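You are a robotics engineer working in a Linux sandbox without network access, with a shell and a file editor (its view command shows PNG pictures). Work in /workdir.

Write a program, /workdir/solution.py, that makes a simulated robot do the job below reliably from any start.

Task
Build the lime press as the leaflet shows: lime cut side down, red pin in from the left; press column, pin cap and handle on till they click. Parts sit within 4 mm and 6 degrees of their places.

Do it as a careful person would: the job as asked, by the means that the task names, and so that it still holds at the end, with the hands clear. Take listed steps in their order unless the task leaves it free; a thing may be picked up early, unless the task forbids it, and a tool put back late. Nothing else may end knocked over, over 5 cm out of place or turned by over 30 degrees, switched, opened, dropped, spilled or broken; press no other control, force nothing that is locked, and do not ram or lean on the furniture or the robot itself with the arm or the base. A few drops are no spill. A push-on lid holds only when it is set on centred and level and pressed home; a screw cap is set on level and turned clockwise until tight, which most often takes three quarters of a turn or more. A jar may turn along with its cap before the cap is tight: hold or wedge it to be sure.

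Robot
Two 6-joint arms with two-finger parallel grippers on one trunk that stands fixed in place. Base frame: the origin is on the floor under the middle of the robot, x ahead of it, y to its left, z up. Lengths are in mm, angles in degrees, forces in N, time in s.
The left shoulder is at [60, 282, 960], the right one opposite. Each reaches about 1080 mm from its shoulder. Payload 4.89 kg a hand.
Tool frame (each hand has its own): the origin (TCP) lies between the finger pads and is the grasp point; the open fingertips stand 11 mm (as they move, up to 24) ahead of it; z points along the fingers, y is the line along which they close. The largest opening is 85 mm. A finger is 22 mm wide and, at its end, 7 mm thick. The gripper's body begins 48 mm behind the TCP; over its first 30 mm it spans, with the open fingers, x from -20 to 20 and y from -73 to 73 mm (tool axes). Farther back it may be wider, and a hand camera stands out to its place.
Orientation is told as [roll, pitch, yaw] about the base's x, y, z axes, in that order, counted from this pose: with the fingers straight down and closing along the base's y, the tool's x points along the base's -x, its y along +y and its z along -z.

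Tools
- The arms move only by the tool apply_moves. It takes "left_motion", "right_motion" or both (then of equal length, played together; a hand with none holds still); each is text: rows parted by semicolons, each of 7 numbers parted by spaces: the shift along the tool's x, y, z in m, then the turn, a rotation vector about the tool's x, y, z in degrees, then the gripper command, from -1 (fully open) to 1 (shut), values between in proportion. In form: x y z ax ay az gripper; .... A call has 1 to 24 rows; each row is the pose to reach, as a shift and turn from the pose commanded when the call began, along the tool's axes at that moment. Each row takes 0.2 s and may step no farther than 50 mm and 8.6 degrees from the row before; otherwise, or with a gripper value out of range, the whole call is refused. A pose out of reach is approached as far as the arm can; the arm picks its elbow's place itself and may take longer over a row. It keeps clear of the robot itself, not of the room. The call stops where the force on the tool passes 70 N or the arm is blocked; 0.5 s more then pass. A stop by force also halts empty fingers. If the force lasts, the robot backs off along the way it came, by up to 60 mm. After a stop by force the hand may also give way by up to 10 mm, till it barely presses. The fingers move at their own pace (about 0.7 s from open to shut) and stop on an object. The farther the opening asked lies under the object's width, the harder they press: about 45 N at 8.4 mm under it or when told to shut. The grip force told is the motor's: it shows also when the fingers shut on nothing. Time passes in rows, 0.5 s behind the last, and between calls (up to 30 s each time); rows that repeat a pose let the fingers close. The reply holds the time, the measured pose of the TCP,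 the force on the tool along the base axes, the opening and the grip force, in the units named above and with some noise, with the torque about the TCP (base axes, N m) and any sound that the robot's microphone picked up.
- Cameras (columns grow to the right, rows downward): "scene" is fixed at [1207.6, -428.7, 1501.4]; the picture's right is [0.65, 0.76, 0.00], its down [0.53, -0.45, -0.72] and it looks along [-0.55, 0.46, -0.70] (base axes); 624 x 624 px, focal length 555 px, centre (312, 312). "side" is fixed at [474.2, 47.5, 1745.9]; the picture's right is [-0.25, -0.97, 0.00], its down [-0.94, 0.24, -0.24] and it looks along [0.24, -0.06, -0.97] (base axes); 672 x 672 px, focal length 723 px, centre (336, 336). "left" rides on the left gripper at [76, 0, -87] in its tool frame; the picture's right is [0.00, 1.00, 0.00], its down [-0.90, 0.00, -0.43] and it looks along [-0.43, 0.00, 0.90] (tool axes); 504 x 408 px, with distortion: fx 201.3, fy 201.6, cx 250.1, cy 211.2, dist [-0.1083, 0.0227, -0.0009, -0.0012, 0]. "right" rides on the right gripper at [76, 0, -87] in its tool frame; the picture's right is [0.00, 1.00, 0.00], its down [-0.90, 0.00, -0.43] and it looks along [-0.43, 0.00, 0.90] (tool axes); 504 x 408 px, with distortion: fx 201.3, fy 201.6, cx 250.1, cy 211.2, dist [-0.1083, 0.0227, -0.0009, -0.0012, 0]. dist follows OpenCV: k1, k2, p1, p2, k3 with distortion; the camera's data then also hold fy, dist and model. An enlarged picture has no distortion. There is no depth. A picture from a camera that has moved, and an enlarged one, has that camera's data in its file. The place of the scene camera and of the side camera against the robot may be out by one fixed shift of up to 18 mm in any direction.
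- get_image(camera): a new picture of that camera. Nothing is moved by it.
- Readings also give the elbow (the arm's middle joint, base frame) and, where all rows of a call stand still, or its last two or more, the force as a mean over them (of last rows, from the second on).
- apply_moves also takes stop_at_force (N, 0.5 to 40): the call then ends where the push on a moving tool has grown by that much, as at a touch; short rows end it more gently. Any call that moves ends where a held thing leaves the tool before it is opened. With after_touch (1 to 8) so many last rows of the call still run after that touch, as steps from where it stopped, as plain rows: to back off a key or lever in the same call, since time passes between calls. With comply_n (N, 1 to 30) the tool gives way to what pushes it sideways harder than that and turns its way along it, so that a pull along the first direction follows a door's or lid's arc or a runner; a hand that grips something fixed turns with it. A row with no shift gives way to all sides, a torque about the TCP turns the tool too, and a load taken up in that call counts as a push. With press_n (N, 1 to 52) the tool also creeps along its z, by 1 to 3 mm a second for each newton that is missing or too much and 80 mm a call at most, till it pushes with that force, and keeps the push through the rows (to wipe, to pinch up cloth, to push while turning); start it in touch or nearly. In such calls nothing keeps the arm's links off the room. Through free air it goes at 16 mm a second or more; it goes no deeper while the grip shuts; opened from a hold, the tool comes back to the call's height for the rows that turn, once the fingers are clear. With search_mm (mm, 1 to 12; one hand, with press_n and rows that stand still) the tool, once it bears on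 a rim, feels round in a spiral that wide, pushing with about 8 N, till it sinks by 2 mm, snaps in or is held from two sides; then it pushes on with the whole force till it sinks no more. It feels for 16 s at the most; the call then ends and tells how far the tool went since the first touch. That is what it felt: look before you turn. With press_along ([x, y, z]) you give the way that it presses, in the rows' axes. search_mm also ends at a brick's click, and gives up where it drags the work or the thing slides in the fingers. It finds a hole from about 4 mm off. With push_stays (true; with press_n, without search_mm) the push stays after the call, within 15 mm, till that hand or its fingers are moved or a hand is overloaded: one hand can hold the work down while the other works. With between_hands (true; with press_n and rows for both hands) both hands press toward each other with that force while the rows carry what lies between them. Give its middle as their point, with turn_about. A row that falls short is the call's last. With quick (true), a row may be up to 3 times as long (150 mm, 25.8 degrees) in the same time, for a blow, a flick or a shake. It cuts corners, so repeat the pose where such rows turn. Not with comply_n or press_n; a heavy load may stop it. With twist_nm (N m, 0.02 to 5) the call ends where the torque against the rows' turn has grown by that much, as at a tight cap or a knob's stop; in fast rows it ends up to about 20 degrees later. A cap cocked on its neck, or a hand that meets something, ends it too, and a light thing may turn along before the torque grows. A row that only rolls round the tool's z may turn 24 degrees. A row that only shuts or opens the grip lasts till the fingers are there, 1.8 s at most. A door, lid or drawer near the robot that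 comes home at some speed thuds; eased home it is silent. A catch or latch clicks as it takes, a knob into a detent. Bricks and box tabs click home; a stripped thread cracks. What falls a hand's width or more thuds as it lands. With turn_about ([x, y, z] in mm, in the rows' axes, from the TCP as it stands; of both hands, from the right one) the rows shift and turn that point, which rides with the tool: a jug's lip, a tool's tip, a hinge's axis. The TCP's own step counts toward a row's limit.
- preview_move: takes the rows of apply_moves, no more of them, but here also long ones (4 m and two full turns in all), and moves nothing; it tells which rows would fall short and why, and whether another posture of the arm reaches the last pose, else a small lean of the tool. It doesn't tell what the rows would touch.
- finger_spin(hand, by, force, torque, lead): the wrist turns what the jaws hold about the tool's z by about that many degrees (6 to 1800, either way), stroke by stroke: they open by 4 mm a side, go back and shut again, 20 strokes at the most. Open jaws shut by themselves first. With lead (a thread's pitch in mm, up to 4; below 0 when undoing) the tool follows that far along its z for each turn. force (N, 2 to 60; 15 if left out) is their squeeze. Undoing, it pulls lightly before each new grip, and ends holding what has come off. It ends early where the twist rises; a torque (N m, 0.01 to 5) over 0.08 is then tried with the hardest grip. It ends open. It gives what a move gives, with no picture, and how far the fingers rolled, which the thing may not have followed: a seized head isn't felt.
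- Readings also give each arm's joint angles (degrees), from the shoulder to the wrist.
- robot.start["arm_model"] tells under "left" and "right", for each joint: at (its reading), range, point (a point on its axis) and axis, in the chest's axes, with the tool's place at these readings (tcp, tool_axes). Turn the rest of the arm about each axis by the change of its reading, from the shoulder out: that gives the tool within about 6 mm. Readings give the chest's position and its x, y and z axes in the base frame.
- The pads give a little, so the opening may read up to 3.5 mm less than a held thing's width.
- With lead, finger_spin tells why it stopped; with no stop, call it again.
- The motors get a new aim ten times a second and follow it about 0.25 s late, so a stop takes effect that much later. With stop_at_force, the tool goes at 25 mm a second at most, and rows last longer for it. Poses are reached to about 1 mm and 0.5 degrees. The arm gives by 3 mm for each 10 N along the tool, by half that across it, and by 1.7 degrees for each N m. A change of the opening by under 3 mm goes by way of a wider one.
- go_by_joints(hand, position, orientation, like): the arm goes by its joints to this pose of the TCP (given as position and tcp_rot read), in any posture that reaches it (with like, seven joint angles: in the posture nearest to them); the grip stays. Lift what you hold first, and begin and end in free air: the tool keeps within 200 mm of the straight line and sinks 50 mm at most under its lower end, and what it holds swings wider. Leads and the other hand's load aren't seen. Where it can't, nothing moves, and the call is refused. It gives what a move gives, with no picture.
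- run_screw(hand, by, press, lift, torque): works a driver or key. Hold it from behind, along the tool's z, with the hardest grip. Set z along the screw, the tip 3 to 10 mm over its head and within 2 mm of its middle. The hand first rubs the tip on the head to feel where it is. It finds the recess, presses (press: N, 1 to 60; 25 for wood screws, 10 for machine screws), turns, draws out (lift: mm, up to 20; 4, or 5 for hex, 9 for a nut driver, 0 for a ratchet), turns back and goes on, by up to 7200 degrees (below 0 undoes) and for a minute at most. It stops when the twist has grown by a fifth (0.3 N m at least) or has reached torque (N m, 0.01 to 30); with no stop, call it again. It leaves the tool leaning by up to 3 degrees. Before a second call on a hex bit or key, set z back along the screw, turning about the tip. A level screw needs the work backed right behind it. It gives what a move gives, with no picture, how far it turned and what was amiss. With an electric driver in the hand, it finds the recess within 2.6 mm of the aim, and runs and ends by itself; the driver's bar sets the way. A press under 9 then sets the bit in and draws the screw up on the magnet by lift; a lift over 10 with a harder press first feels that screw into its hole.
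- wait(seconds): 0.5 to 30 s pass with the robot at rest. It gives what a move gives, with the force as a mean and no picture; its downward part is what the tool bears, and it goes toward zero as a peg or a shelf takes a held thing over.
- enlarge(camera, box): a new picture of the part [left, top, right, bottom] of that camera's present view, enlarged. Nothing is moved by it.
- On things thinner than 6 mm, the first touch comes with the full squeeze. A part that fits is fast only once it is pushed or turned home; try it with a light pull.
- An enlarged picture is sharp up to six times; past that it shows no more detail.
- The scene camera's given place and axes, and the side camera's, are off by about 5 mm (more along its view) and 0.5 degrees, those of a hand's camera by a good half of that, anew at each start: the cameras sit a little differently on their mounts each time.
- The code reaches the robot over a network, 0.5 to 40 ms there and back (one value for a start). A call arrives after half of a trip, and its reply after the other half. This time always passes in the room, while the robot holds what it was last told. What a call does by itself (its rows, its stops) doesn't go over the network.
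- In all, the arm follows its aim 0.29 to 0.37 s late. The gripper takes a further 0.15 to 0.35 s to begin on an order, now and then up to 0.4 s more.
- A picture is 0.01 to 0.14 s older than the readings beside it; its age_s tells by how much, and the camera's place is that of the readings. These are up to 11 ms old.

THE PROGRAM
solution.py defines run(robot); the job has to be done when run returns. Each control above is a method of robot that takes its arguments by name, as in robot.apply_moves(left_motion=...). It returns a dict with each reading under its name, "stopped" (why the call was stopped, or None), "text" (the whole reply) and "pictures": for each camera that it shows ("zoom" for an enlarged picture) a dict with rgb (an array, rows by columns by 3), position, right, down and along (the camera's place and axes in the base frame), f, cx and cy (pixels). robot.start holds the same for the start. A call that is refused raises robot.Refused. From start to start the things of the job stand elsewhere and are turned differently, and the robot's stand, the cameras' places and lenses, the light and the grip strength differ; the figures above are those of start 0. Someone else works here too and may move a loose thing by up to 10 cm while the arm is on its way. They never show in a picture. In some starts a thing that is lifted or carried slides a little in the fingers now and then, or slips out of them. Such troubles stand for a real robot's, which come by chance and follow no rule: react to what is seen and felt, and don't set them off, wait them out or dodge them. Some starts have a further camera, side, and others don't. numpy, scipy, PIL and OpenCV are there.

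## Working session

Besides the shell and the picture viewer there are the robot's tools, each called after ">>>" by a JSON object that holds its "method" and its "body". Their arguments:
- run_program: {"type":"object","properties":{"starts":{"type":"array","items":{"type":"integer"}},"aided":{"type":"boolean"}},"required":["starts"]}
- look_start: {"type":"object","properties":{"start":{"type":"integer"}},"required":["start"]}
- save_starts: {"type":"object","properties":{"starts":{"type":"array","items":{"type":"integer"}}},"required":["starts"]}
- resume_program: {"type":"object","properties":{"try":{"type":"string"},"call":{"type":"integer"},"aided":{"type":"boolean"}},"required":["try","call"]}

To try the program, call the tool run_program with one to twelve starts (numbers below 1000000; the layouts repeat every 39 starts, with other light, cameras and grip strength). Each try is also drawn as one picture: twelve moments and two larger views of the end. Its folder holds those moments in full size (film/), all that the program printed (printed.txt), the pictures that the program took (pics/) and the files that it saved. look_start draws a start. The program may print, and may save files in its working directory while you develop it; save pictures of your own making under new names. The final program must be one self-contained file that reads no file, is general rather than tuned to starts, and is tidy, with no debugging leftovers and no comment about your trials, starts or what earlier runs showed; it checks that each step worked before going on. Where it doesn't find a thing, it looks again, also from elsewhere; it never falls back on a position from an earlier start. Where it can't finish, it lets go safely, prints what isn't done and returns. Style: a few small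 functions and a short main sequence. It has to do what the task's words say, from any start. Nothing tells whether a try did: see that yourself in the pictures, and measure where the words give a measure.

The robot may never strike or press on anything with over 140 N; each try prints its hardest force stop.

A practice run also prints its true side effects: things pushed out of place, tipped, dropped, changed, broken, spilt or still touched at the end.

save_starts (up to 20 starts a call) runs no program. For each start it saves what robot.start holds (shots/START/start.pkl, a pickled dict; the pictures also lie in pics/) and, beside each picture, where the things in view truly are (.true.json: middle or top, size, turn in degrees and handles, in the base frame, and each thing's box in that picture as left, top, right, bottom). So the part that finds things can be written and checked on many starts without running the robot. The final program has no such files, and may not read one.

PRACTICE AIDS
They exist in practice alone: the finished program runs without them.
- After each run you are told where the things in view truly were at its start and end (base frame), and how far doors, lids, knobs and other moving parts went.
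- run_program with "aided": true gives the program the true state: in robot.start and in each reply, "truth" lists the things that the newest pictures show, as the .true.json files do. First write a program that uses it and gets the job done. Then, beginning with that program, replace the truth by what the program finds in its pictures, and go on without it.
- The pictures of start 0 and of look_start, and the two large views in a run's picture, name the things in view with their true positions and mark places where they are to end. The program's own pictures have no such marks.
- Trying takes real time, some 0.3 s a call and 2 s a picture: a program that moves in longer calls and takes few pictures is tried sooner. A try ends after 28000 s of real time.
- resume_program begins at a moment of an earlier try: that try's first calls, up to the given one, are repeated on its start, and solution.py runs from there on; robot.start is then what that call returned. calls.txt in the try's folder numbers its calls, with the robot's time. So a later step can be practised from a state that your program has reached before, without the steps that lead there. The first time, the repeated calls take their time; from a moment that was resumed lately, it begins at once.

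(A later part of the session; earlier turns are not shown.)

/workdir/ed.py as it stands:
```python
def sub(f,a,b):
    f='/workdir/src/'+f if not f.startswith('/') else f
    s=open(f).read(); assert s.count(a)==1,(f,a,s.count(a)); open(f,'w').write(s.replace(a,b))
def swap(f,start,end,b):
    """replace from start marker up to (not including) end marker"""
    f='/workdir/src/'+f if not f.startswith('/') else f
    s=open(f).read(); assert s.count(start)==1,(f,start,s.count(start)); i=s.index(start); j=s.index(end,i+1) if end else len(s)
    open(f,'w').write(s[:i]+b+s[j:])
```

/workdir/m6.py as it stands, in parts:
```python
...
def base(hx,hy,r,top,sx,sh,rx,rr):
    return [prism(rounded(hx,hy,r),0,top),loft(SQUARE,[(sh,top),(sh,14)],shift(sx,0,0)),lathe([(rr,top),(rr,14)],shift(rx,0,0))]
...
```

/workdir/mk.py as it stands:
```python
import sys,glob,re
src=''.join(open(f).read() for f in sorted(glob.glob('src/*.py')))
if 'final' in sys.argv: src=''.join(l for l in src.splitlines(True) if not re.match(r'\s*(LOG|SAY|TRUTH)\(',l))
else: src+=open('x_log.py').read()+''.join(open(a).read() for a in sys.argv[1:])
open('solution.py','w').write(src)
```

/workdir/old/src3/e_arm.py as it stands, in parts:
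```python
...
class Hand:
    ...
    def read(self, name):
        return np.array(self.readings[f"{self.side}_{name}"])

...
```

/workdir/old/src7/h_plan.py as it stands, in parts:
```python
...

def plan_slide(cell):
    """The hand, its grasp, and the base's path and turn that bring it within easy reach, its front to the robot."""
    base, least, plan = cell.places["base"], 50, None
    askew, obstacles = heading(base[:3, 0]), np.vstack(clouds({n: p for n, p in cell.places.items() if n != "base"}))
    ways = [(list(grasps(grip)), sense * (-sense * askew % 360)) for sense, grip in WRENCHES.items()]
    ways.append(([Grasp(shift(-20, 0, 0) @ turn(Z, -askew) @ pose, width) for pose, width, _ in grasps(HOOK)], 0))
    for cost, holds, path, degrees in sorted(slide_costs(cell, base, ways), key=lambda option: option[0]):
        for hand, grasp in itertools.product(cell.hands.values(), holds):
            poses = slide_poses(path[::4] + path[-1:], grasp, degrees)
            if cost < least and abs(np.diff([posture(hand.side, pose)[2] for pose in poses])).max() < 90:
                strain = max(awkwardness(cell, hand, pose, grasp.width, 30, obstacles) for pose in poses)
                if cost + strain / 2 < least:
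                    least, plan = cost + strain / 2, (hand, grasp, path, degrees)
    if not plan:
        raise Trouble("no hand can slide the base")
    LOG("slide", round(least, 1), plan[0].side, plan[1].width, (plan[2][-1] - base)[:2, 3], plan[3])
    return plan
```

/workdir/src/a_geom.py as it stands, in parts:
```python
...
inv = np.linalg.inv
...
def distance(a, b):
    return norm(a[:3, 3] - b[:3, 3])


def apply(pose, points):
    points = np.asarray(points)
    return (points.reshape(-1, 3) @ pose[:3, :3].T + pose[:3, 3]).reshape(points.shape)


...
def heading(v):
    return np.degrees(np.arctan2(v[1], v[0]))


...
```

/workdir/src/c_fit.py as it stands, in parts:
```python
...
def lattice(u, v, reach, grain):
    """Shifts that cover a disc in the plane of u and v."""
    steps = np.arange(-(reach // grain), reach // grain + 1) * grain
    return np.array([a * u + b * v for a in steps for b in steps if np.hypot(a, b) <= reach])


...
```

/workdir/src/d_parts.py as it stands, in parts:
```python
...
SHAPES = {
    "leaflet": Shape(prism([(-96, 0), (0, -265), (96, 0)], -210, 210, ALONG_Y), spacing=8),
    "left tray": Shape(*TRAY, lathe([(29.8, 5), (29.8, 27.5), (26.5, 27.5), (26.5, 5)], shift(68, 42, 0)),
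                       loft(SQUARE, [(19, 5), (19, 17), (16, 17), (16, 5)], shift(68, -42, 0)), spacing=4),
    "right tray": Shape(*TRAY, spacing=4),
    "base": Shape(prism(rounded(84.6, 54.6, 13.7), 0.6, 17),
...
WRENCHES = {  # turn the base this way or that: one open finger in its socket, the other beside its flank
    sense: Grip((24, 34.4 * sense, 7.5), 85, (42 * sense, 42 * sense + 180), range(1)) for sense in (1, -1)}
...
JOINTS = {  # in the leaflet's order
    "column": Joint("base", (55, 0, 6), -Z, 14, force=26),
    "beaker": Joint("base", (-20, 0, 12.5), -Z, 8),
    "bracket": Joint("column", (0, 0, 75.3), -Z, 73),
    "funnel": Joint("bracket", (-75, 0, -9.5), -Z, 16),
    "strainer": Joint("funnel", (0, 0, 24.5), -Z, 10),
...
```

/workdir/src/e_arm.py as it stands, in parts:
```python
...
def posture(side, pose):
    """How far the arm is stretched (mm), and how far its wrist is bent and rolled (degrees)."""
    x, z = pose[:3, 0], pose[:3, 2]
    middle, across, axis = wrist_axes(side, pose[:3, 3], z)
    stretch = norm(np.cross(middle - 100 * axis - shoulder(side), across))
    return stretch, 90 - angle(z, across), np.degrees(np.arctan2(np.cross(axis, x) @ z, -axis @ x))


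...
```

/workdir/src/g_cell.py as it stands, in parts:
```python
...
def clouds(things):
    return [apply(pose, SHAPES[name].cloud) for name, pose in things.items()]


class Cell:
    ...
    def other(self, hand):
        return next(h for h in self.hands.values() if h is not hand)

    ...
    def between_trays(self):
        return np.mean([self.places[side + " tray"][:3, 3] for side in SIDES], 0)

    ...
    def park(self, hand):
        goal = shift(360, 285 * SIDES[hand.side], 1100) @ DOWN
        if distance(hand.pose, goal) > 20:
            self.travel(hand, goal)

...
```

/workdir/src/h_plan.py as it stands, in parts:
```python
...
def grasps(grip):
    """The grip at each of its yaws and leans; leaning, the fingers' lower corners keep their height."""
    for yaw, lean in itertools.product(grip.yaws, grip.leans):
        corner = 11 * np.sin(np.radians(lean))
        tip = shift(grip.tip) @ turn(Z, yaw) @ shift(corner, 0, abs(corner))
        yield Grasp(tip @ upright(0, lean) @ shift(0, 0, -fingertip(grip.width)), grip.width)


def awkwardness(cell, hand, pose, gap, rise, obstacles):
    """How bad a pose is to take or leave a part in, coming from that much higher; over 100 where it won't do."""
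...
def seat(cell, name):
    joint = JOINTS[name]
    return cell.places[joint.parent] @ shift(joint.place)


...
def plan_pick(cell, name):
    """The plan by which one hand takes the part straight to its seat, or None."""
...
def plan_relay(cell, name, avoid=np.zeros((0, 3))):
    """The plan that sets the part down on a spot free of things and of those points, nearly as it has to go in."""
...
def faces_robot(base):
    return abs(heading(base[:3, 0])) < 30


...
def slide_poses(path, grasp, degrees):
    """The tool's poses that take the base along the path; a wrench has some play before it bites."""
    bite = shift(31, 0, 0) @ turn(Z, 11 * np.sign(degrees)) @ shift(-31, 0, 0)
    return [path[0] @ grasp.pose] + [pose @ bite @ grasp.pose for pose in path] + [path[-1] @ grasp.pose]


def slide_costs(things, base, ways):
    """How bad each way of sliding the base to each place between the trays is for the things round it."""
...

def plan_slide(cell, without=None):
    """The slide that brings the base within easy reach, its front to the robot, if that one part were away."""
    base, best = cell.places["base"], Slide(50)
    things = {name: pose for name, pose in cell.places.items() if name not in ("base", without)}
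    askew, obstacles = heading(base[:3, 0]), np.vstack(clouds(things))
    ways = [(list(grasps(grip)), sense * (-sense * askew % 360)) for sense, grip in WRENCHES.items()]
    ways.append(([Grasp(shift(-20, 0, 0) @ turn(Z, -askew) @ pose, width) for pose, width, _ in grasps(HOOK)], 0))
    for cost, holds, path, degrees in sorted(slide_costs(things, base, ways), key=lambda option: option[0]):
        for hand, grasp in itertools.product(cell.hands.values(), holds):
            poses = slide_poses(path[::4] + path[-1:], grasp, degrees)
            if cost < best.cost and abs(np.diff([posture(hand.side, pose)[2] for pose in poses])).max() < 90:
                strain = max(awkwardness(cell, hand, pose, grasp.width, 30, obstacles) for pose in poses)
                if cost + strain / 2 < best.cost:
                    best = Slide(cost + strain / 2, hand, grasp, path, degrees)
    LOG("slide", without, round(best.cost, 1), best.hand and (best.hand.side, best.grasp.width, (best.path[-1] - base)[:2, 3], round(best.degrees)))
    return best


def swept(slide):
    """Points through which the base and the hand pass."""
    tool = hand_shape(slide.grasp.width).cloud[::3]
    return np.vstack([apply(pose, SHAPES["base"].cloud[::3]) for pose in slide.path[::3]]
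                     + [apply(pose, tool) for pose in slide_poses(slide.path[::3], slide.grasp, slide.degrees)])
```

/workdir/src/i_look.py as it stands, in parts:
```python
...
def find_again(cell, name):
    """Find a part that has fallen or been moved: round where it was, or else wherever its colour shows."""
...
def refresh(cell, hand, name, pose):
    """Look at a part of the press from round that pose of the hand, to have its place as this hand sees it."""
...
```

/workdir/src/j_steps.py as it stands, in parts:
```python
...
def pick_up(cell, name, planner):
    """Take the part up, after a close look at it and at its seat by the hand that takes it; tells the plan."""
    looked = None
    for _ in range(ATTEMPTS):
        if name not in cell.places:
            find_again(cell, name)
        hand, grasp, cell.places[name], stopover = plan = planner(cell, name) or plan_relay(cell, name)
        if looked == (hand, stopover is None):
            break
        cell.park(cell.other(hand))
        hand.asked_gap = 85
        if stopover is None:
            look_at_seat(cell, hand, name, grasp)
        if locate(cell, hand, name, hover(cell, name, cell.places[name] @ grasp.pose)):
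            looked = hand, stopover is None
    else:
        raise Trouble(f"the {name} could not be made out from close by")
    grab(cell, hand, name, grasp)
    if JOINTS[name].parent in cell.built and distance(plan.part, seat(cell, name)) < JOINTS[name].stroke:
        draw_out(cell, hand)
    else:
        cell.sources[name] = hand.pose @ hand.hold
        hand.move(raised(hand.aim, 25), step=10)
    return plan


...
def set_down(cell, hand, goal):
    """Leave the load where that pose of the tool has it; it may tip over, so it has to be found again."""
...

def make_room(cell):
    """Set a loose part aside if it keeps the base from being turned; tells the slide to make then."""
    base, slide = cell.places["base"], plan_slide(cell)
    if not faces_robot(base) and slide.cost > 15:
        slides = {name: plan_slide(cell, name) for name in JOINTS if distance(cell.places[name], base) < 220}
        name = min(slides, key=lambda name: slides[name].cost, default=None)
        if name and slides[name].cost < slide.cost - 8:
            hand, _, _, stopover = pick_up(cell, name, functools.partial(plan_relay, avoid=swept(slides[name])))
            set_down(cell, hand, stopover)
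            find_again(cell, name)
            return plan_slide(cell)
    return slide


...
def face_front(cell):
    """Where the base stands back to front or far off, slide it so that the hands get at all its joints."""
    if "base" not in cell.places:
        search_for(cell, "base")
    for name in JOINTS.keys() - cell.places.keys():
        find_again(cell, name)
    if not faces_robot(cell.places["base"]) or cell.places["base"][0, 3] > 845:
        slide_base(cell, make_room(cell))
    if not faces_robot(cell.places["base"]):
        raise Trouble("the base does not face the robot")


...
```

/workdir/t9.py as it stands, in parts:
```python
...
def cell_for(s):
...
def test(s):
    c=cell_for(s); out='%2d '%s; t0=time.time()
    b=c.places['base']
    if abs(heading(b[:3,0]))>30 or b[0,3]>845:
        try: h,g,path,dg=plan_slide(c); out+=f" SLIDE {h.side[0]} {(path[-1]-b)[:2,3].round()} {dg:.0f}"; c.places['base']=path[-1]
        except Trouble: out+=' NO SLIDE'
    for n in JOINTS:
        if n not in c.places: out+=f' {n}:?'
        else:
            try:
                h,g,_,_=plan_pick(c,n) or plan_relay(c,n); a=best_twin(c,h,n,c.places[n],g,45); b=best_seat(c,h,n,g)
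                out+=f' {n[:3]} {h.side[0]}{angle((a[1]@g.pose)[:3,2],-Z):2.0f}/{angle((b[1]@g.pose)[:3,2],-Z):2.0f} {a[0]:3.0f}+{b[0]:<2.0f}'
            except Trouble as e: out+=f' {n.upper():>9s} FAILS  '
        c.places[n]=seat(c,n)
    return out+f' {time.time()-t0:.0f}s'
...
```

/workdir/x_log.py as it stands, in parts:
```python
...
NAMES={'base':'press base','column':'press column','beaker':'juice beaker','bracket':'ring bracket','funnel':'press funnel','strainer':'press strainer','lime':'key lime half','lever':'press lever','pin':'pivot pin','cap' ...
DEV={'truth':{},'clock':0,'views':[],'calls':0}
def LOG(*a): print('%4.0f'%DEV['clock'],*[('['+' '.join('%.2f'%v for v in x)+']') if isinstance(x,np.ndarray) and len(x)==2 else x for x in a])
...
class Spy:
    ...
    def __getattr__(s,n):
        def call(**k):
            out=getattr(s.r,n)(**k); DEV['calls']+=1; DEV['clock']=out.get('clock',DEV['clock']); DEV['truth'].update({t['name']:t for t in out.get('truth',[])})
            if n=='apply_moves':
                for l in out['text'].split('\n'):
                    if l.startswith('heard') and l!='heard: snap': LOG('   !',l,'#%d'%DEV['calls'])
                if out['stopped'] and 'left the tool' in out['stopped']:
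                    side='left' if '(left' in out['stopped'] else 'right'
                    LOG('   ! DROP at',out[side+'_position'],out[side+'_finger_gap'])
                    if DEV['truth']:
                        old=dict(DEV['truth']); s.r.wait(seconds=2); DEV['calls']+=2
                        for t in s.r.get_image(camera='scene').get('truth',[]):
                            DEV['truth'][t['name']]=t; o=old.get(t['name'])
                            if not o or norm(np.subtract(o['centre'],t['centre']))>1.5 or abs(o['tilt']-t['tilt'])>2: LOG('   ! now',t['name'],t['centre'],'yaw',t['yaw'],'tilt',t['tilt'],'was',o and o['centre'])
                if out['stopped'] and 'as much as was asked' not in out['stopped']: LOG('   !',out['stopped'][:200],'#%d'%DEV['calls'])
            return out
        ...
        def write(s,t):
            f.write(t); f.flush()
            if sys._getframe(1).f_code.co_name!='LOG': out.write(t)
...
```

```bash
cd /workdir && cat > /tmp/t.py <<'E'
from t9 import *
dev.LOG=print
c=cell_for(3); base=c.places['base']; cell=c
things = {name: pose for name, pose in cell.places.items() if name not in ("base", 'column')}
print({n:(p[:3,3].round().tolist(),round(heading(p[:3,0]))) for n,p in c.places.items()})
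askew, obstacles = heading(base[:3, 0]), np.vstack(clouds(things))
ways = [(list(grasps(grip)), sense * (-sense * askew % 360)) for sense, grip in WRENCHES.items()]
for cost, holds, path, degrees in sorted(slide_costs(things, base, ways), key=lambda option: option[0])[:14]:
    out=[]
    for hand, grasp in itertools.product(cell.hands.values(), holds):
        poses = slide_poses(path[::4] + path[-1:], grasp, degrees)
        jump=abs(np.diff([posture(hand.side, pose)[2] for pose in poses])).max()
        aw=[awkwardness(cell, hand, pose, grasp.width, 30, obstacles) for pose in poses]
        k=int(np.argmax(aw))
        out.append((hand.side[0],round(jump),round(max(aw),0),k,len(poses),np.round(posture(hand.side,poses[k])).astype(int).tolist()))
    print(round(cost,1),path[-1][:2,3].round(),round(degrees),[o for o in out if o[1]<90])
E
PYTHONPATH=.:$PYTHONPATH python3 /tmp/t.py
```

```text
{'base': ([874.0, -32.0, 740.0], 165), 'column': ([738.0, 14.0, 740.0], -79), 'beaker': ([1051.0, -295.0, 740.0], -141), 'bracket': ([858.0, 200.0, 745.0], 0), 'funnel': ([1027.0, 51.0, 740.0], 0), 'strainer': ([795.0, -399.0, 740.0], -5), 'lime': ([1034.0, -190.0, 740.0], 136), 'lever': ([958.0, -175.0, 764.0], 0), 'pin': ([802.0, 125.0, 756.0], 0), 'cap': ([774.0, -177.0, 756.0], 2), 'handle': ([837.0, -235.0, 757.0], 0), 'right tray': ([862.0, -230.0, 740.0], 0), 'left tray': ([862.0, 160.0, 740.0], 0)}
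1.0 [794. -35.] 195 [('l', 16, inf, 0, 18, [808, 0, -130]), ('r', 17, inf, 0, 18, [752, 0, -169])]
1.0 [794. -35.] -165 [('l', 16, inf, 1, 17, [798, 0, 131]), ('r', 16, inf, 0, 17, [798, 0, 103])]
1.1 [784. -35.] 195 [('l', 16, inf, 0, 19, [808, 0, -130]), ('r', 17, inf, 0, 19, [752, 0, -169])]
1.1 [784. -35.] -165 [('l', 16, inf, 1, 17, [798, 0, 131]), ('r', 16, inf, 0, 17, [798, 0, 103])]
1.2 [774. -35.] 195 [('l', 16, inf, 0, 19, [808, 0, -130]), ('r', 17, inf, 0, 19, [752, 0, -169])]
1.2 [774. -35.] -165 [('l', 16, inf, 1, 17, [798, 0, 131]), ('r', 16, inf, 0, 17, [798, 0, 103])]
1.2 [804. -35.] 195 [('l', 16, inf, 0, 18, [808, 0, -130]), ('r', 17, inf, 0, 18, [752, 0, -169])]
1.2 [804. -35.] -165 [('l', 16, inf, 1, 16, [798, 0, 131]), ('r', 16, inf, 0, 16, [798, 0, 103])]
1.6 [814. -35.] 195 [('l', 16, inf, 0, 18, [808, 0, -130]), ('r', 17, inf, 0, 18, [752, 0, -169])]
1.6 [814. -35.] -165 [('l', 16, inf, 1, 16, [798, 0, 131]), ('r', 16, inf, 0, 16, [798, 0, 103])]
2.0 [824. -35.] 195 [('l', 16, inf, 0, 17, [808, 0, -130]), ('r', 17, inf, 0, 17, [752, 0, -169])]
2.0 [824. -35.] -165 [('l', 16, inf, 1, 16, [798, 0, 131]), ('r', 16, inf, 0, 16, [798, 0, 103])]
2.5 [834. -35.] 195 [('l', 16, inf, 0, 17, [808, 0, -130]), ('r', 17, inf, 0, 17, [752, 0, -169])]
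2.5 [834. -35.] -165 [('l', 16, inf, 1, 15, [798, 0, 131]), ('r', 16, inf, 0, 15, [798, 0, 103])]
```

```bash
cd /workdir && cat > /tmp/p.py <<'E'
from ed import *
sub('h_plan.py','''def plan_slide(cell, without=None):
    """The slide that brings the base within easy reach, its front to the robot, if that one part were away."""''','''def plan_slide(cell):
    """The slide that comes nearest to bringing the base within easy reach, its front to the robot."""''')
sub('h_plan.py','''if name not in ("base", without)}''','''if name != "base"}''')
sub('h_plan.py','LOG("slide", without, ','LOG("slide", ')
swap('h_plan.py','def swept(slide):',None,'''def lane(cell):
    """Points all over the ground that the base needs to be drawn near and turned."""
    start, end = cell.places["base"][:3, 3], cell.between_trays() - 80 * X
    return np.vstack([middle + lattice(X, Y, 92, 8) for middle in np.linspace(start, end, 6)])
''')
swap('j_steps.py','def make_room(cell):','    cell.park(cell.other(hand))\n    refresh(cell, hand, "base"','''def clear_lane(cell):
    """Set aside the loose parts that stand in the base's way."""
    ground = lane(cell)
    for name in JOINTS:
        if KDTree(ground[:, :2]).query(apply(cell.places[name], SHAPES[name].cloud)[:, :2])[0].min() < 6:
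            hand, _, _, stopover = pick_up(cell, name, functools.partial(plan_relay, avoid=ground))
            set_down(cell, hand, stopover)
            find_again(cell, name)


def slide_base(cell):
    _, hand, grasp, path, degrees = plan_slide(cell)
    if not hand or distance(path[0], path[-1]) < 15 and not degrees:
        return
''')
sub('j_steps.py','''    if not faces_robot(cell.places["base"]) or cell.places["base"][0, 3] > 845:
        slide_base(cell, make_room(cell))
''','''    if not faces_robot(cell.places["base"]) and plan_slide(cell).cost > 15:  # it cannot be turned where it stands
        clear_lane(cell)
        slide_base(cell)
    if not faces_robot(cell.places["base"]) or cell.places["base"][0, 3] > 845:
        slide_base(cell)
''')
E
python3 - < /tmp/p.py && python3 mk.py && sed -i 's/try: h,g,path,dg=plan_slide(c)/try: _,h,g,path,dg=plan_slide(c)/; s/except Trouble: out+=. NO SLIDE./except Exception: out+=" NO SLIDE"/' t9.py && cat > /tmp/t.py <<'E'
from t9 import *
dev.LOG=print
for s in (3,):
    c=cell_for(s); base=c.places['base']; t0=time.time()
    print('==',s)
    slide=plan_slide(c)
    if slide.cost>15:
        ground=lane(c)
        for name in JOINTS:
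            if KDTree(ground[:, :2]).query(apply(c.places[name], SHAPES[name].cloud)[:, :2])[0].min() < 6:
                p=plan_relay(c,name,avoid=ground); c.places[name]=p.stopover@inv(p.grasp.pose)
        sl=plan_slide(c); c.places['base']=sl.path[-1]
        sl=plan_slide(c); c.places['base']=sl.path[-1]
        for n in JOINTS:
            plan_pick(c,n); c.places[n]=seat(c,n)
    print(time.time()-t0)
E
PYTHONPATH=.:$PYTHONPATH python3 /tmp/t.py
```

```text
== 3
slide 29.8 ('right', 0, array([-20.,  -3.]), 0)
relay column left 4 w 30 lean 0 0 to [847.  345.  739.8] up [0. 0. 1.]
slide 26.0 ('right', 0, array([-80.,  -3.]), 0)
slide 0.9 ('right', 85, array([0., 0.]), -165)
plan column ('left', 2.4, 20)
plan beaker ('right', 6.1, 30)
plan bracket ('left', 2.3, 20)
plan funnel ('left', 11.2, 40)
plan strainer ('right', 0.0, 0)
plan lime ('right', 7.0, 30)
plan lever ('right', 0.6, 10)
plan pin ('left', 5.5, 28)
plan cap ('right', 5.5, 28)
plan handle ('right', 0.0, 0)
35.57242751121521
```

```bash
cd /workdir && python3 - <<'E'
s=open('x_log.py').read()
s=s.replace("            if n=='apply_moves':\n","            if DEV['clock']>TMAX: raise RuntimeError('dev time cap')\n            if n=='apply_moves':\n",1)
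s=s.replace("DEV={'truth'","TMAX=1500\nDEV={'truth'",1)
open('x_log.py','w').write(s)
E
python3 mk.py && python3 -c "import solution"
```

```text
(no output)
```

>>> {"method": "run_program", "body": {"starts": [3,5,8,12,33,27,4,19,30,31,10,14], "aided": true}}

```text
start 3: the program ran to its end; ended at 936 s after 441 calls; force stops 0; side effects: none; picture: runs/041_start3/film.png
truly, at the start (base frame, mm): press base middle [874.0, -32.0, 749.0], turned 75.0 degrees; juice beaker middle [1051.0, -295.0, 766.0], turned 129.0 degrees; ring bracket middle [814.0, 200.0, 762.0], turned -90.0 degrees; press funnel middle [1027.0, 51.0, 756.0], turned 102.0 degrees; press strainer middle [795.0, -399.0, 748.0], turned -95.0 degrees; key lime half middle [1034.0, -190.0, 751.0], turned 46.0 degrees; press lever middle [901.0, -175.0, 759.0], turned -90.0 degrees; pivot pin middle [802.0, 111.0, 756.0], turned 90.0 degrees; press column middle [738.0, 14.0, 812.0], turned -169.0 degrees; pin cap middle [774.0, -185.0, 756.0], turned 92.0 degrees; lever handle middle [802.0, -235.0, 757.0], turned -90.0 degrees; right press parts tray middle [862.0, -230.0, 748.0], turned -90.0 degrees
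truly, at the end (base frame, mm): press base middle [786.0, -31.0, 749.0], turned -92.0 degrees; juice beaker middle [766.0, -30.0, 778.0], turned 127.0 degrees; ring bracket middle [798.0, -31.0, 838.0], turned -92.0 degrees; press funnel middle [766.0, -30.0, 826.0], turned 101.0 degrees; press strainer middle [766.0, -30.0, 843.0], turned -68.0 degrees; key lime half middle [767.0, -30.0, 857.0], turned 73.0 degrees; press lever middle [785.0, -31.0, 873.0], turned -92.0 degrees; pivot pin middle [842.0, -31.0, 879.0], turned -166.0 degrees; press column middle [841.0, -33.0, 818.0], turned -92.0 degrees; pin cap middle [841.0, -56.0, 879.0], turned -175.0 degrees; lever handle middle [707.0, -29.0, 875.0], turned -92.0 degrees
face front: the base does not face the robot
The press is built.
clock 936 cpu 195

start 5: the program ran to its end; ended at 891 s after 411 calls; force stops 0; side effects: none; picture: runs/041_start5/film.png
truly, at the start (base frame, mm): press base middle [858.0, 15.0, 749.0], turned -75.0 degrees; juice beaker middle [890.0, -204.0, 771.0], turned -16.0 degrees; ring bracket middle [764.0, 250.0, 762.0], turned -90.0 degrees; press funnel middle [876.0, 365.0, 756.0], turned -77.0 degrees; press strainer middle [890.0, -308.0, 748.0], turned 159.0 degrees; key lime half middle [667.0, -309.0, 751.0], turned -14.0 degrees; press lever middle [851.0, -125.0, 759.0], turned -90.0 degrees; pivot pin middle [752.0, 161.0, 756.0], turned 90.0 degrees; press column middle [716.0, -24.0, 812.0], turned 31.0 degrees; pin cap middle [724.0, -135.0, 756.0], turned 96.0 degrees; lever handle middle [752.0, -185.0, 757.0], turned -90.0 degrees; right press parts tray middle [812.0, -180.0, 748.0], turned -90.0 degrees; left press parts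 tray middle [812.0, 210.0, 754.0], turned -90.0 degrees
truly, at the end (base frame, mm): press base middle [857.0, 16.0, 749.0], turned -74.0 degrees; juice beaker middle [837.0, 10.0, 778.0], turned 0.0 degrees; ring bracket middle [868.0, 19.0, 838.0], turned -74.0 degrees; press funnel middle [838.0, 10.0, 826.0], turned -97.0 degrees; press strainer middle [838.0, 9.0, 843.0], turned -97.0 degrees; key lime half middle [839.0, 10.0, 857.0], turned 16.0 degrees; press lever middle [856.0, 15.0, 873.0], turned -73.0 degrees; pivot pin middle [910.0, 33.0, 879.0], turned -122.0 degrees; press column middle [910.0, 31.0, 818.0], turned 106.0 degrees; pin cap middle [916.0, 9.0, 879.0], turned 14.0 degrees; lever handle middle [781.0, -8.0, 875.0], turned -73.0 degrees
add part: the pin did not go home
The press is built.
clock 891 cpu 170

start 8: the program ran to its end; ended at 1083 s after 481 calls; force stops 0; side effects: none; picture: runs/041_start8/film.png
truly, at the start (base frame, mm): press base middle [849.0, -37.0, 749.0], turned -98.0 degrees; juice beaker middle [619.0, -380.0, 766.0], turned -52.0 degrees; ring bracket middle [714.0, 200.0, 762.0], turned -90.0 degrees; press funnel middle [918.0, 184.0, 757.0], turned -74.0 degrees; press strainer middle [920.0, -154.0, 748.0], turned 89.0 degrees; key lime half middle [715.0, -289.0, 756.0], turned 40.0 degrees; press lever middle [801.0, -175.0, 759.0], turned -90.0 degrees; pivot pin middle [702.0, 111.0, 756.0], turned 90.0 degrees; press column middle [668.0, -58.0, 812.0], turned 56.0 degrees; pin cap middle [674.0, -185.0, 756.0], turned 90.0 degrees; lever handle middle [702.0, -235.0, 757.0], turned -90.0 degrees; left press parts tray middle [762.0, 160.0, 754.0], turned -90.0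 degrees; right press parts tray middle [762.0, -230.0, 748.0], turned -90.0 degrees
truly, at the end (base frame, mm): press base middle [849.0, -37.0, 749.0], turned -98.0 degrees; juice beaker middle [829.0, -35.0, 778.0], turned -15.0 degrees; ring bracket middle [860.0, -39.0, 838.0], turned -98.0 degrees; press funnel middle [830.0, -35.0, 826.0], turned -93.0 degrees; press strainer middle [830.0, -35.0, 843.0], turned 96.0 degrees; key lime half middle [830.0, -35.0, 857.0], turned 107.0 degrees; press lever middle [847.0, -38.0, 873.0], turned -98.0 degrees; pivot pin middle [904.0, -43.0, 878.0], turned -15.0 degrees; press column middle [903.0, -45.0, 818.0], turned 82.0 degrees; pin cap middle [900.0, -68.0, 879.0], turned -170.0 degrees; lever handle middle [770.0, -28.0, 875.0], turned 83.0 degrees
add part: the lever did not go home
add part: the lever cannot be brought to its place as it is held
add part: the pin did not go home
add part: the handle has slipped from the right hand
The press is built.
clock 1083 cpu 285

start 12: the program ran to its end; ended at 660 s after 336 calls; force stops 0; side effects: none; picture: runs/041_start12/film.png
truly, at the start (base frame, mm): press base middle [889.0, -24.0, 749.0], turned -86.0 degrees; juice beaker middle [1041.0, -324.0, 766.0], turned 71.0 degrees; ring bracket middle [814.0, 200.0, 762.0], turned -90.0 degrees; press funnel middle [1024.0, 96.0, 757.0], turned -27.0 degrees; press strainer middle [941.0, -277.0, 753.0], turned 52.0 degrees; key lime half middle [845.0, -353.0, 751.0], turned 92.0 degrees; press lever middle [901.0, -175.0, 759.0], turned -90.0 degrees; pivot pin middle [802.0, 111.0, 756.0], turned 90.0 degrees; press column middle [903.0, 330.0, 812.0], turned 42.0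 degrees; pin cap middle [774.0, -185.0, 756.0], turned 97.0 degrees; lever handle middle [802.0, -235.0, 757.0], turned -90.0 degrees; left press parts tray middle [862.0, 160.0, 754.0], turned -90.0 degrees; right press parts tray middle [862.0, -230.0, 748.0], turned -90.0 degrees
truly, at the end (base frame, mm): press base middle [839.0, -31.0, 749.0], turned -86.0 degrees; juice beaker middle [819.0, -32.0, 778.0], turned 90.0 degrees; ring bracket middle [850.0, -30.0, 838.0], turned -86.0 degrees; press funnel middle [819.0, -33.0, 826.0], turned -65.0 degrees; press strainer middle [818.0, -33.0, 843.0], turned 71.0 degrees; key lime half middle [819.0, -33.0, 857.0], turned -158.0 degrees; press lever middle [837.0, -31.0, 873.0], turned -86.0 degrees; pivot pin middle [893.0, -25.0, 878.0], turned 3.0 degrees; press column middle [894.0, -27.0, 818.0], turned 94.0 degrees; pin cap middle [895.0, -50.0, 878.0], turned 3.0 degrees; lever handle middle [759.0, -37.0, 875.0], turned -86.0 degrees
The press is built.
clock 660 cpu 102

start 33: the program ran to its end; ended at 1352 s after 543 calls; force stops 0; side effects: none; picture: runs/041_start33/film.png
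truly, at the start (base frame, mm): press base middle [851.0, -85.0, 749.0], turned -101.0 degrees; juice beaker middle [1028.0, -149.0, 766.0], turned -93.0 degrees; ring bracket middle [814.0, 150.0, 762.0], turned -90.0 degrees; press funnel middle [1022.0, 147.0, 757.0], turned 134.0 degrees; press strainer middle [740.0, -446.0, 748.0], turned -87.0 degrees; key lime half middle [882.0, -339.0, 756.0], turned 91.0 degrees; press lever middle [901.0, -225.0, 759.0], turned -90.0 degrees; pivot pin middle [802.0, 61.0, 756.0], turned 90.0 degrees; press column middle [873.0, 60.0, 817.0], turned 67.0 degrees; pin cap middle [774.0, -235.0, 756.0], turned 93.0 degrees; lever handle middle [802.0, -285.0, 757.0], turned -90.0 degrees; right press parts tray middle [862.0, -280.0, 748.0], turned -90.0 degrees
truly, at the end (base frame, mm): press base middle [812.0, -87.0, 749.0], turned -100.0 degrees; juice beaker middle [792.0, -84.0, 778.0], turned -86.0 degrees; ring bracket middle [815.0, -87.0, 834.0], turned -100.0 degrees; press funnel middle [785.0, -82.0, 820.0], turned 125.0 degrees; press strainer middle [783.0, -82.0, 836.0], turned -53.0 degrees; key lime half middle [780.0, -82.0, 850.0], turned 109.0 degrees; press lever middle [901.0, -225.0, 759.0], turned -90.0 degrees; pivot pin middle [802.0, 61.0, 756.0], turned 90.0 degrees; press column middle [859.0, -96.0, 819.0], turned 80.0 degrees; pin cap middle [774.0, -235.0, 756.0], turned 92.0 degrees; lever handle middle [802.0, -285.0, 757.0], turned -90.0 degrees
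add part: the strainer has slipped from the right hand
add part: the lime did not go home
add part: the lime is not seen in its place
add part: the lime is not seen in its place
add part: the lime has slipped from the right hand
add part: the lime has slipped from the right hand
Stopped: too many attempts. Not done: lime, lever, pin, cap, handle
clock 1352 cpu 367

start 27: the program ran to its end; ended at 654 s after 355 calls; force stops 0; side effects: none; picture: runs/041_start27/film.png
truly, at the start (base frame, mm): press base middle [963.0, -28.0, 749.0], turned -77.0 degrees; juice beaker middle [896.0, -379.0, 766.0], turned -1.0 degrees; ring bracket middle [814.0, 200.0, 762.0], turned -90.0 degrees; press funnel middle [801.0, 13.0, 756.0], turned 131.0 degrees; press strainer middle [741.0, -94.0, 748.0], turned 163.0 degrees; key lime half middle [932.0, -267.0, 756.0], turned 169.0 degrees; press lever middle [901.0, -175.0, 759.0], turned -90.0 degrees; pivot pin middle [802.0, 111.0, 756.0], turned 90.0 degrees; press column middle [884.0, 92.0, 817.0], turned 121.0 degrees; pin cap middle [774.0, -185.0, 756.0], turned 95.0 degrees; lever handle middle [802.0, -235.0, 757.0], turned -90.0 degrees; right press parts tray middle [862.0, -230.0, 748.0], turned -90.0 degrees; left press parts tray middle [862.0, 160.0, 754.0], turned -90.0 degrees
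truly, at the end (base frame, mm): press base middle [933.0, -29.0, 749.0], turned -77.0 degrees; juice beaker middle [913.0, -33.0, 778.0], turned 27.0 degrees; ring bracket middle [944.0, -26.0, 838.0], turned -77.0 degrees; press funnel middle [913.0, -34.0, 826.0], turned 143.0 degrees; press strainer middle [914.0, -34.0, 843.0], turned -140.0 degrees; key lime half middle [915.0, -34.0, 857.0], turned -162.0 degrees; press lever middle [932.0, -29.0, 873.0], turned -77.0 degrees; pivot pin middle [987.0, -14.0, 879.0], turned 13.0 degrees; press column middle [987.0, -16.0, 818.0], turned 103.0 degrees; pin cap middle [992.0, -39.0, 879.0], turned 13.0 degrees; lever handle middle [856.0, -47.0, 875.0], turned -77.0 degrees
face front: the base is no longer where it was
The press is built.
clock 654 cpu 109

start 4: the program ran to its end; ended at 908 s after 429 calls; force stops 0; side effects: none; picture: runs/041_start4/film.png
truly, at the start (base frame, mm): press base middle [893.0, -33.0, 749.0], turned -93.0 degrees; juice beaker middle [944.0, -275.0, 771.0], turned -90.0 degrees; ring bracket middle [814.0, 200.0, 762.0], turned -90.0 degrees; press funnel middle [903.0, 86.0, 762.0], turned 74.0 degrees; press strainer middle [839.0, -294.0, 753.0], turned 0.0 degrees; key lime half middle [718.0, -374.0, 751.0], turned 65.0 degrees; press lever middle [901.0, -175.0, 759.0], turned -90.0 degrees; pivot pin middle [802.0, 111.0, 756.0], turned 90.0 degrees; press column middle [1054.0, 217.0, 812.0], turned 58.0 degrees; pin cap middle [774.0, -185.0, 756.0], turned 95.0 degrees; lever handle middle [802.0, -235.0, 757.0], turned -90.0 degrees; right press parts tray middle [862.0, -230.0, 748.0], turned -90.0 degrees; left press parts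 tray middle [862.0, 160.0, 754.0], turned -90.0 degrees
truly, at the end (base frame, mm): press base middle [878.0, -33.0, 749.0], turned -92.0 degrees; juice beaker middle [858.0, -33.0, 778.0], turned -77.0 degrees; ring bracket middle [890.0, -33.0, 838.0], turned -92.0 degrees; press funnel middle [859.0, -32.0, 826.0], turned 123.0 degrees; press strainer middle [858.0, -32.0, 843.0], turned 106.0 degrees; key lime half middle [859.0, -32.0, 857.0], turned 103.0 degrees; press lever middle [876.0, -32.0, 873.0], turned -92.0 degrees; pivot pin middle [933.0, -33.0, 878.0], turned -2.0 degrees; press column middle [933.0, -35.0, 818.0], turned 88.0 degrees; pin cap middle [932.0, -59.0, 878.0], turned -2.0 degrees; lever handle middle [798.0, -29.0, 875.0], turned -92.0 degrees
add part: the pin did not go home
The press is built.
clock 908 cpu 160

start 19: the program ran to its end; ended at 883 s after 413 calls; force stops 0; side effects: none; picture: runs/041_start19/film.png
truly, at the start (base frame, mm): press base middle [851.0, 14.0, 749.0], turned 73.0 degrees; juice beaker middle [922.0, -243.0, 771.0], turned 88.0 degrees; ring bracket middle [814.0, 250.0, 762.0], turned -90.0 degrees; press funnel middle [1023.0, 283.0, 757.0], turned -153.0 degrees; press strainer middle [834.0, -376.0, 748.0], turned -127.0 degrees; key lime half middle [1014.0, -294.0, 751.0], turned 110.0 degrees; press lever middle [901.0, -125.0, 759.0], turned -90.0 degrees; pivot pin middle [802.0, 161.0, 756.0], turned 90.0 degrees; press column middle [787.0, 347.0, 812.0], turned 35.0 degrees; pin cap middle [774.0, -135.0, 756.0], turned 96.0 degrees; lever handle middle [802.0, -185.0, 757.0], turned -90.0 degrees; left press parts tray middle [862.0, 210.0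, 754.0], turned -90.0 degrees; right press parts tray middle [862.0, -180.0, 748.0], turned -90.0 degrees
truly, at the end (base frame, mm): press base middle [796.0, 21.0, 749.0], turned -91.0 degrees; juice beaker middle [776.0, 21.0, 778.0], turned 104.0 degrees; ring bracket middle [808.0, 20.0, 838.0], turned -91.0 degrees; press funnel middle [776.0, 21.0, 826.0], turned 157.0 degrees; press strainer middle [777.0, 21.0, 843.0], turned -38.0 degrees; key lime half middle [777.0, 20.0, 857.0], turned 78.0 degrees; press lever middle [794.0, 19.0, 873.0], turned -90.0 degrees; pivot pin middle [851.0, 21.0, 879.0], turned 3.0 degrees; press column middle [851.0, 20.0, 818.0], turned 89.0 degrees; pin cap middle [851.0, -4.0, 879.0], turned -160.0 degrees; lever handle middle [716.0, 20.0, 875.0], turned -90.0 degrees
add part: the pin has slipped from the left hand
The press is built.
clock 883 cpu 160

start 30: the program ran to its end; ended at 705 s after 353 calls; force stops 0; side effects: none; picture: runs/041_start30/film.png
truly, at the start (base frame, mm): press base middle [559.0, -82.0, 749.0], turned 102.0 degrees; juice beaker middle [605.0, -464.0, 766.0], turned 20.0 degrees; ring bracket middle [608.0, 280.0, 757.0], turned 119.0 degrees; press funnel middle [769.0, 9.0, 757.0], turned -55.0 degrees; press strainer middle [785.0, -287.0, 748.0], turned 116.0 degrees; key lime half middle [643.0, -318.0, 756.0], turned -177.0 degrees; press lever middle [651.0, -225.0, 759.0], turned -90.0 degrees; pivot pin middle [552.0, 61.0, 756.0], turned 90.0 degrees; press column middle [615.0, 83.0, 817.0], turned 129.0 degrees; pin cap middle [524.0, -235.0, 756.0], turned 93.0 degrees; lever handle middle [552.0, -285.0, 757.0], turned -90.0 degrees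; right press parts tray middle [612.0, -280.0, 748.0], turned -90.0 degrees; left press parts tray middle [612.0, 110.0, 754.0], turned -90.0 degrees
truly, at the end (base frame, mm): press base middle [561.0, -80.0, 749.0], turned -92.0 degrees; juice beaker middle [541.0, -80.0, 778.0], turned 35.0 degrees; ring bracket middle [572.0, -81.0, 838.0], turned -92.0 degrees; press funnel middle [541.0, -80.0, 826.0], turned -22.0 degrees; press strainer middle [541.0, -80.0, 843.0], turned 127.0 degrees; key lime half middle [542.0, -79.0, 857.0], turned -166.0 degrees; press lever middle [559.0, -80.0, 873.0], turned -93.0 degrees; pivot pin middle [616.0, -81.0, 879.0], turned -169.0 degrees; press column middle [616.0, -83.0, 818.0], turned 88.0 degrees; pin cap middle [615.0, -106.0, 879.0], turned -168.0 degrees; lever handle middle [481.0, -76.0, 875.0], turned -93.0 degrees; right press parts tray middle [612.0, -282.0, 748.0], turned -90.0 degrees
The press is built.
clock 705 cpu 132

start 31: the program ran to its end; ended at 714 s after 352 calls; force stops 0; side effects: none; picture: runs/041_start31/film.png
truly, at the start (base frame, mm): press base middle [805.0, -80.0, 749.0], turned 89.0 degrees; juice beaker middle [998.0, -365.0, 766.0], turned 0.0 degrees; ring bracket middle [764.0, 150.0, 762.0], turned -90.0 degrees; press funnel middle [974.0, 142.0, 757.0], turned 90.0 degrees; press strainer middle [866.0, -454.0, 748.0], turned 124.0 degrees; key lime half middle [776.0, -449.0, 751.0], turned -30.0 degrees; press lever middle [851.0, -225.0, 759.0], turned -90.0 degrees; pivot pin middle [752.0, 61.0, 756.0], turned 90.0 degrees; press column middle [809.0, 257.0, 812.0], turned 88.0 degrees; pin cap middle [724.0, -235.0, 756.0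], turned 92.0 degrees; lever handle middle [752.0, -285.0, 757.0], turned -90.0 degrees; right press parts tray middle [812.0, -280.0, 748.0], turned -90.0 degrees; left press parts tray middle [812.0, 110.0, 754.0], turned -90.0 degrees
truly, at the end (base frame, mm): press base middle [792.0, -81.0, 749.0], turned -91.0 degrees; juice beaker middle [772.0, -80.0, 778.0], turned 14.0 degrees; ring bracket middle [804.0, -81.0, 838.0], turned -91.0 degrees; press funnel middle [772.0, -81.0, 826.0], turned 89.0 degrees; press strainer middle [772.0, -80.0, 843.0], turned 154.0 degrees; key lime half middle [773.0, -81.0, 857.0], turned -3.0 degrees; press lever middle [791.0, -81.0, 873.0], turned -91.0 degrees; pivot pin middle [847.0, -80.0, 879.0], turned -4.0 degrees; press column middle [847.0, -82.0, 818.0], turned 89.0 degrees; pin cap middle [847.0, -105.0, 879.0], turned -114.0 degrees; lever handle middle [712.0, -80.0, 875.0], turned -91.0 degrees
add part: the left hand did not arrive (out of reach)
add part: the left hand did not arrive (out of reach)
The press is built.
clock 714 cpu 112

start 10: the program ran to its end; ended at 1500 s after 610 calls; force stops 0; side effects: none; picture: runs/041_start10/film.png
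truly, at the start (base frame, mm): press base middle [794.0, 15.0, 749.0], turned -99.0 degrees; juice beaker middle [836.0, -241.0, 771.0], turned -173.0 degrees; ring bracket middle [814.0, 250.0, 762.0], turned -90.0 degrees; press funnel middle [883.0, 343.0, 757.0], turned 166.0 degrees; press strainer middle [1016.0, -298.0, 748.0], turned -82.0 degrees; key lime half middle [822.0, -364.0, 751.0], turned 16.0 degrees; press lever middle [901.0, -125.0, 759.0], turned -90.0 degrees; pivot pin middle [802.0, 161.0, 756.0], turned 90.0 degrees; press column middle [847.0, 166.0, 817.0], turned -178.0 degrees; pin cap middle [774.0, -135.0, 756.0], turned 90.0 degrees; lever handle middle [802.0, -185.0, 757.0], turned -90.0 degrees; right press parts tray middle [862.0, -180.0, 748.0], turned -90.0 degrees; left press parts tray middle [862.0, 210.0, 754.0], turned -90.0 degrees
truly, at the end (base frame, mm): press base middle [794.0, 15.0, 749.0], turned -99.0 degrees; juice beaker middle [774.0, 18.0, 778.0], turned -153.0 degrees; ring bracket middle [805.0, 13.0, 838.0], turned -99.0 degrees; press funnel middle [775.0, 18.0, 826.0], turned 65.0 degrees; press strainer middle [775.0, 19.0, 843.0], turned -60.0 degrees; key lime half middle [775.0, 19.0, 857.0], turned 67.0 degrees; press lever middle [792.0, 15.0, 873.0], turned -99.0 degrees; pivot pin middle [848.0, 8.0, 878.0], turned 171.0 degrees; press column middle [848.0, 6.0, 818.0], turned -99.0 degrees; pin cap middle [844.0, -17.0, 878.0], turned 171.0 degrees; lever handle middle [780.0, -136.0, 760.0], turned -93.0 degrees
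add part: the bracket has slipped from the left hand
add part: the strainer has slipped from the right hand
add part: the strainer has slipped from the right hand
add part: the lever has slipped from the right hand
add part: the handle has slipped from the right hand
l, middle, middle + (reach + shape.size / 3) * np.array([X, -X, Y, -Y, Z / 2]), name)
  File "solution.py", line 1302, in views_round
    cell.park(cell.other(hand))
    ~~~~~~~~~^^^^^^^^^^^^^^^^^^
  File "solution.py", line 1014, in park
    self.travel(hand, goal)
    ~~~~~~~~~~~^^^^^^^^^^^^
  File "solution.py", line 1007, in travel
    return hand.move(*[hand.within_reach(pose, 4) for pose in tops[:1] + tops + tops[-1:]], goal)
           ~~~~~~~~~^^^^^^^^^^^^^^^^^^^^^^^^^^^^^^^^^^^^^^^^^^^^^^^^^^^^^^^^^^^^^^^^^^^^^^^^^^^^^
  File "solution.py", line 677, in move
    if stopped := self.play([pose for leg in legs for pose in leg] + [goals[-1]]):
                  ~~~~~~~~~^^^^^^^^^^^^^^^^^^^^^^^^^^^^^^^^^^^^^^^^^^^^^^^^^^^^^^
  File "solution.py", line 661, in play
    stopped = self.link.call("apply_moves", **rows, **options)["stopped"]
              ~~~~~~~~~~~~~~^^^^^^^^^^^^^^^^^^^^^^^^^^^^^^^^^^
  File "solution.py", line 603, in call
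    reply = getattr(self.robot, control)(**arguments)
  File "solution.py", line 1807, in call
    if DEV['clock']>TMAX: raise RuntimeError('dev time cap')
                          ^^^^^^^^^^^^^^^^^^^^^^^^^^^^^^^^^^
RuntimeError: dev time cap

clock 1500 cpu 422

start 14: the program ran to its end; ended at 691 s after 268 calls; force stops 0; side effects: none; picture: runs/041_start14/film.png
truly, at the start (base frame, mm): press base middle [725.0, 14.0, 749.0], turned -96.0 degrees; juice beaker middle [705.0, -356.0, 766.0], turned 150.0 degrees; ring bracket middle [661.0, 349.0, 757.0], turned 109.0 degrees; press funnel middle [738.0, 167.0, 762.0], turned 154.0 degrees; press strainer middle [744.0, -202.0, 753.0], turned 6.0 degrees; key lime half middle [793.0, -356.0, 751.0], turned 13.0 degrees; press lever middle [751.0, -125.0, 759.0], turned -90.0 degrees; pivot pin middle [652.0, 161.0, 756.0], turned 90.0 degrees; press column middle [879.0, 45.0, 812.0], turned -74.0 degrees; pin cap middle [624.0, -135.0, 756.0], turned 94.0 degrees; lever handle middle [652.0, -185.0, 757.0], turned -90.0 degrees; left press parts tray middle [712.0, 210.0, 754.0], turned -90.0 degrees; right press parts tray middle [712.0, -180.0, 748.0], turned -90.0 degrees; lime press leaflet middle [1033.0, 125.0, 873.0], turned -87.0 degrees
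truly, at the end (base frame, mm): press base middle [725.0, 14.0, 749.0], turned -96.0 degrees; juice beaker middle [705.0, -356.0, 766.0], turned 150.0 degrees; ring bracket middle [661.0, 349.0, 757.0], turned 109.0 degrees; press funnel middle [738.0, 167.0, 762.0], turned 154.0 degrees; press strainer middle [744.0, -202.0, 753.0], turned 6.0 degrees; key lime half middle [793.0, -356.0, 751.0], turned 13.0 degrees; press lever middle [751.0, -125.0, 759.0], turned -90.0 degrees; pivot pin middle [652.0, 161.0, 756.0], turned 90.0 degrees; press column middle [780.0, 9.0, 818.0], turned -95.0 degrees; pin cap middle [624.0, -135.0, 756.0], turned 94.0 degrees; lever handle middle [652.0, -185.0, 757.0], turned -90.0 degrees
Stopped: the beaker is nowhere to be seen. Not done: beaker, bracket, funnel, strainer, lime, lever, pin, cap, handle
clock 691 cpu 218
```

```bash
cd /workdir && cut -c1-220 runs/041_start14/log.txt | tail -60; cat sv.py
```

```text
  73 calibrated {'left': array([-0.4, -2.1, -2.5,  0. ,  0.1, -0.2]), 'right': array([ 0. , -0.8, -4. ,  0.2,  0.2, -0.4])} [np.float64(0.51), np.float64(0.43), np.float64(0.59), np.float64(0.54), np.float64(0.56), np.fl
  73      vs truth base [-1.   0.6 -0.6] 1 tilt 0
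  73      vs truth leaflet [ 5.3  9.8 -0.9] 0 tilt 0
  73 find left tray [(0.31, 0.41)]
  73      vs truth left tray [-2.5  0.8 -0.7] 0 tilt 0
  73 find right tray [(0.25, 0.25)]
  73      vs truth right tray [ 0.7  1.5 -3.1] 0 tilt 0
  73 find bracket [(0.41, 0.66)]
  73      vs truth bracket [-2.6  0.8  1.5] 0 tilt 0
  73 find lever [(0.36, 0.69)]
  73      vs truth lever [-0.7  1.  -0.6] 1 tilt 90
  73 find lime [(0.52, 0.62)]
  73      vs truth lime [1.8 1.3 1.7]  tilt 0
  73 find funnel [(0.35, 0.73)]
  73      vs truth funnel [-2.9  1.8 -1.2]  tilt 33
  73 find pin [(0.35, 0.53)]
  73      vs truth pin [-2.3  1.  -0.9] 2 tilt 90
  73 find handle [(0.42, 0.62)]
  73      vs truth handle [ 0.7  0.1 -1.1] 1 tilt 90
  73 find beaker [(0.16, 0.41)]
  73      vs truth beaker [ 31.3 155.    3. ]  tilt 0
  73 find strainer [(0.07, 0.14), (0.04, 0.1), (0.03, 0.09)]
 118 find strainer [(0.18, 0.33)]
 118      vs truth strainer [ -35.  -161.7   -1.6]  tilt 0
 118 find column [(0.15, 0.29), (0.03, 0.09)]
 118      vs truth column [-1.9  2.7  1.9] -3 tilt 0
 118 find cap [(0.23, 0.29), (0.14, 0.11)]
 118      vs truth cap [-0.9  0.2 -1.1] -12 tilt 90
 118 wall -774.5290953171618
 118 plan column ('left', 2.2, 10)
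 132   seen base [-0.6  0.1  0.3 -0.  -0.  -0.2] [0.66 0.64]
 132      vs truth base [-1.5  0.8 -0.3] 1 tilt 0
 136   seen column [ 0.2 -1.7 -1.1 -0.  -0.   3.4] [0.43 0.46]
 136      vs truth column [-1.4  1.2  0.9] 0 tilt 0
 136 plan column ('left', 2.4, 10)
 140   confirm column [ 0.5  0.4  0.  -0.   0.   0. ] 0.55
 144    at l [ 0.6  0.4 -0.  -0.   0.   0.1] F [-0.4, 0.8, 0.0] gap 43.4   #73
 146    shut l F [-0.5, -0.4, 0.8] gap 29.9   #74
 150   held column [ 0.9  0.6  0.  -0.  -0.1 -0. ] [ 0.6  0.6  0.3  0.  -0.1 -0. ] [0.48 0.47]
 155    feel l [ 0.3 -0.   0.9] F [-0.2, -0.9, -1.8] gap 29.9 stopped in row 11 (left hand): the force on the tool changed  #79
 157    press 8 l [ 0.1 -0.5 -0.1] F [-1.1, 0.4, 4.5] gap 29.9  ['heard: snap'] #80
 158    press 2 l [ 0.1 -0.5 -0.1] F [-0.3, -0.6, -1.6] gap 29.9   #81
 162 plan beaker ('right', 2.0, 20)
 179   seen base [ 0.8 -1.2 -0.7  0.  -0.   0.2] [0.45 0.38]
 179      vs truth base [-0.9 -0.5 -1. ] 1 tilt 0
 184   seen beaker [ 6.8 -1.6  1.   0.5  0.5  0. ] [0.17 0.14]
 232 find beaker [(0.2, 0.41)]
 232 studied beaker [ 743.6 -201.8  768.1] up [-0.  0.  1.] 0.25
 309 find beaker [(0.17, 0.28)]
 309 studied beaker [ 746.3 -199.3  766.6] up [-0.2  0.  -1. ] 0.21
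 404 find beaker [(0.19, 0.4)]
 404 studied beaker [ 743.7 -201.3  768.8] up [-0. -0.  1.] 0.25
 482 find beaker [(0.17, 0.28)]
 482 studied beaker [ 746.2 -198.9  766.5] up [-0.2  0.  -1. ] 0.2
 577 find beaker [(0.19, 0.4)]
 577 studied beaker [ 743.4 -201.9  768.2] up [-0.  0.  1.] 0.25
 654 find beaker [(0.17, 0.27)]
 654 studied beaker [ 746.1 -199.1  766.9] up [-0.2  0.  -1. ] 0.2
Stopped: the beaker is nowhere to be seen. Not done: beaker, bracket, funnel, strainer, lime, lever, pin, cap, handle
clock 691 cpu 218
"""show logged views: sv.py run t0 t1 [scale]"""
import sys
from dev import *
def load_views(run):
    return pickle.load(open(f'/workdir/runs/{run}/views.pkl','rb'))
def rebuild(v,name='same'):
    name=v['name'] if name=='same' else name
    p={**v['pic'],'rgb':cv2.imdecode(v['pic']['rgb'],1)[...,::-1].copy()}
    view=View(v['side'],p,v['mounts'])
    other='left' if v['side']=='right' else 'right'
    bodies=[(hand_shape(round(v['hands'][other][1])),v['hands'][other][0])]+[(SHAPES[n],q) for n,q in v['things'].items() if name and n!=name]
    screens=[apply(q,s.triangles) for s,q in bodies if view.covers(view.project(apply(q,s.cloud))).any()]
    hp,g=v['hands'][v['side']]
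    view.screens=np.concatenate([apply(hp,hand_shape(round(g)).triangles[:FINGER_TRIANGLES]),*screens])
    return view
if __name__=='__main__':
    V=load_views(sys.argv[1]); t0,t1=map(float,sys.argv[2:4]); ims=[]
    for i,v in enumerate(V):
        if t0<=v['clock']<=t1:
            view=rebuild(v)
            im=draw(view,[(SHAPES[v['name']],v['things'][v['name']])] if v['name'] else [],k=1)
            a=np.array(im); cv2.putText(a,'%d t=%.0f %s %s'%(i,v['clock'],v['side'],v['name']),(4,14),0,.5,(0,0,255),1)
            ims.append(a)
    cols=int(sys.argv[4]) if len(sys.argv)>4 else 3
    h=max(a.shape[0] for a in ims); w=max(a.shape[1] for a in ims)
    rows=(len(ims)+cols-1)//cols
    M=np.zeros((rows*h,cols*w,3),np.uint8)
    for i,a in enumerate(ims): M[i//cols*h:i//cols*h+a.shape[0],i%cols*w:i%cols*w+a.shape[1]]=a
    s=min(1,1600/M.shape[1]); M=cv2.resize(M,None,fx=s,fy=s,interpolation=cv2.INTER_AREA)
    Image.fromarray(M).save('v/sv.png'); print(len(ims),M.shape)
```

```bash
cd /workdir && python3 sv.py 041_start14 0 30 4
```

```text
12 (971, 1600, 3)
```

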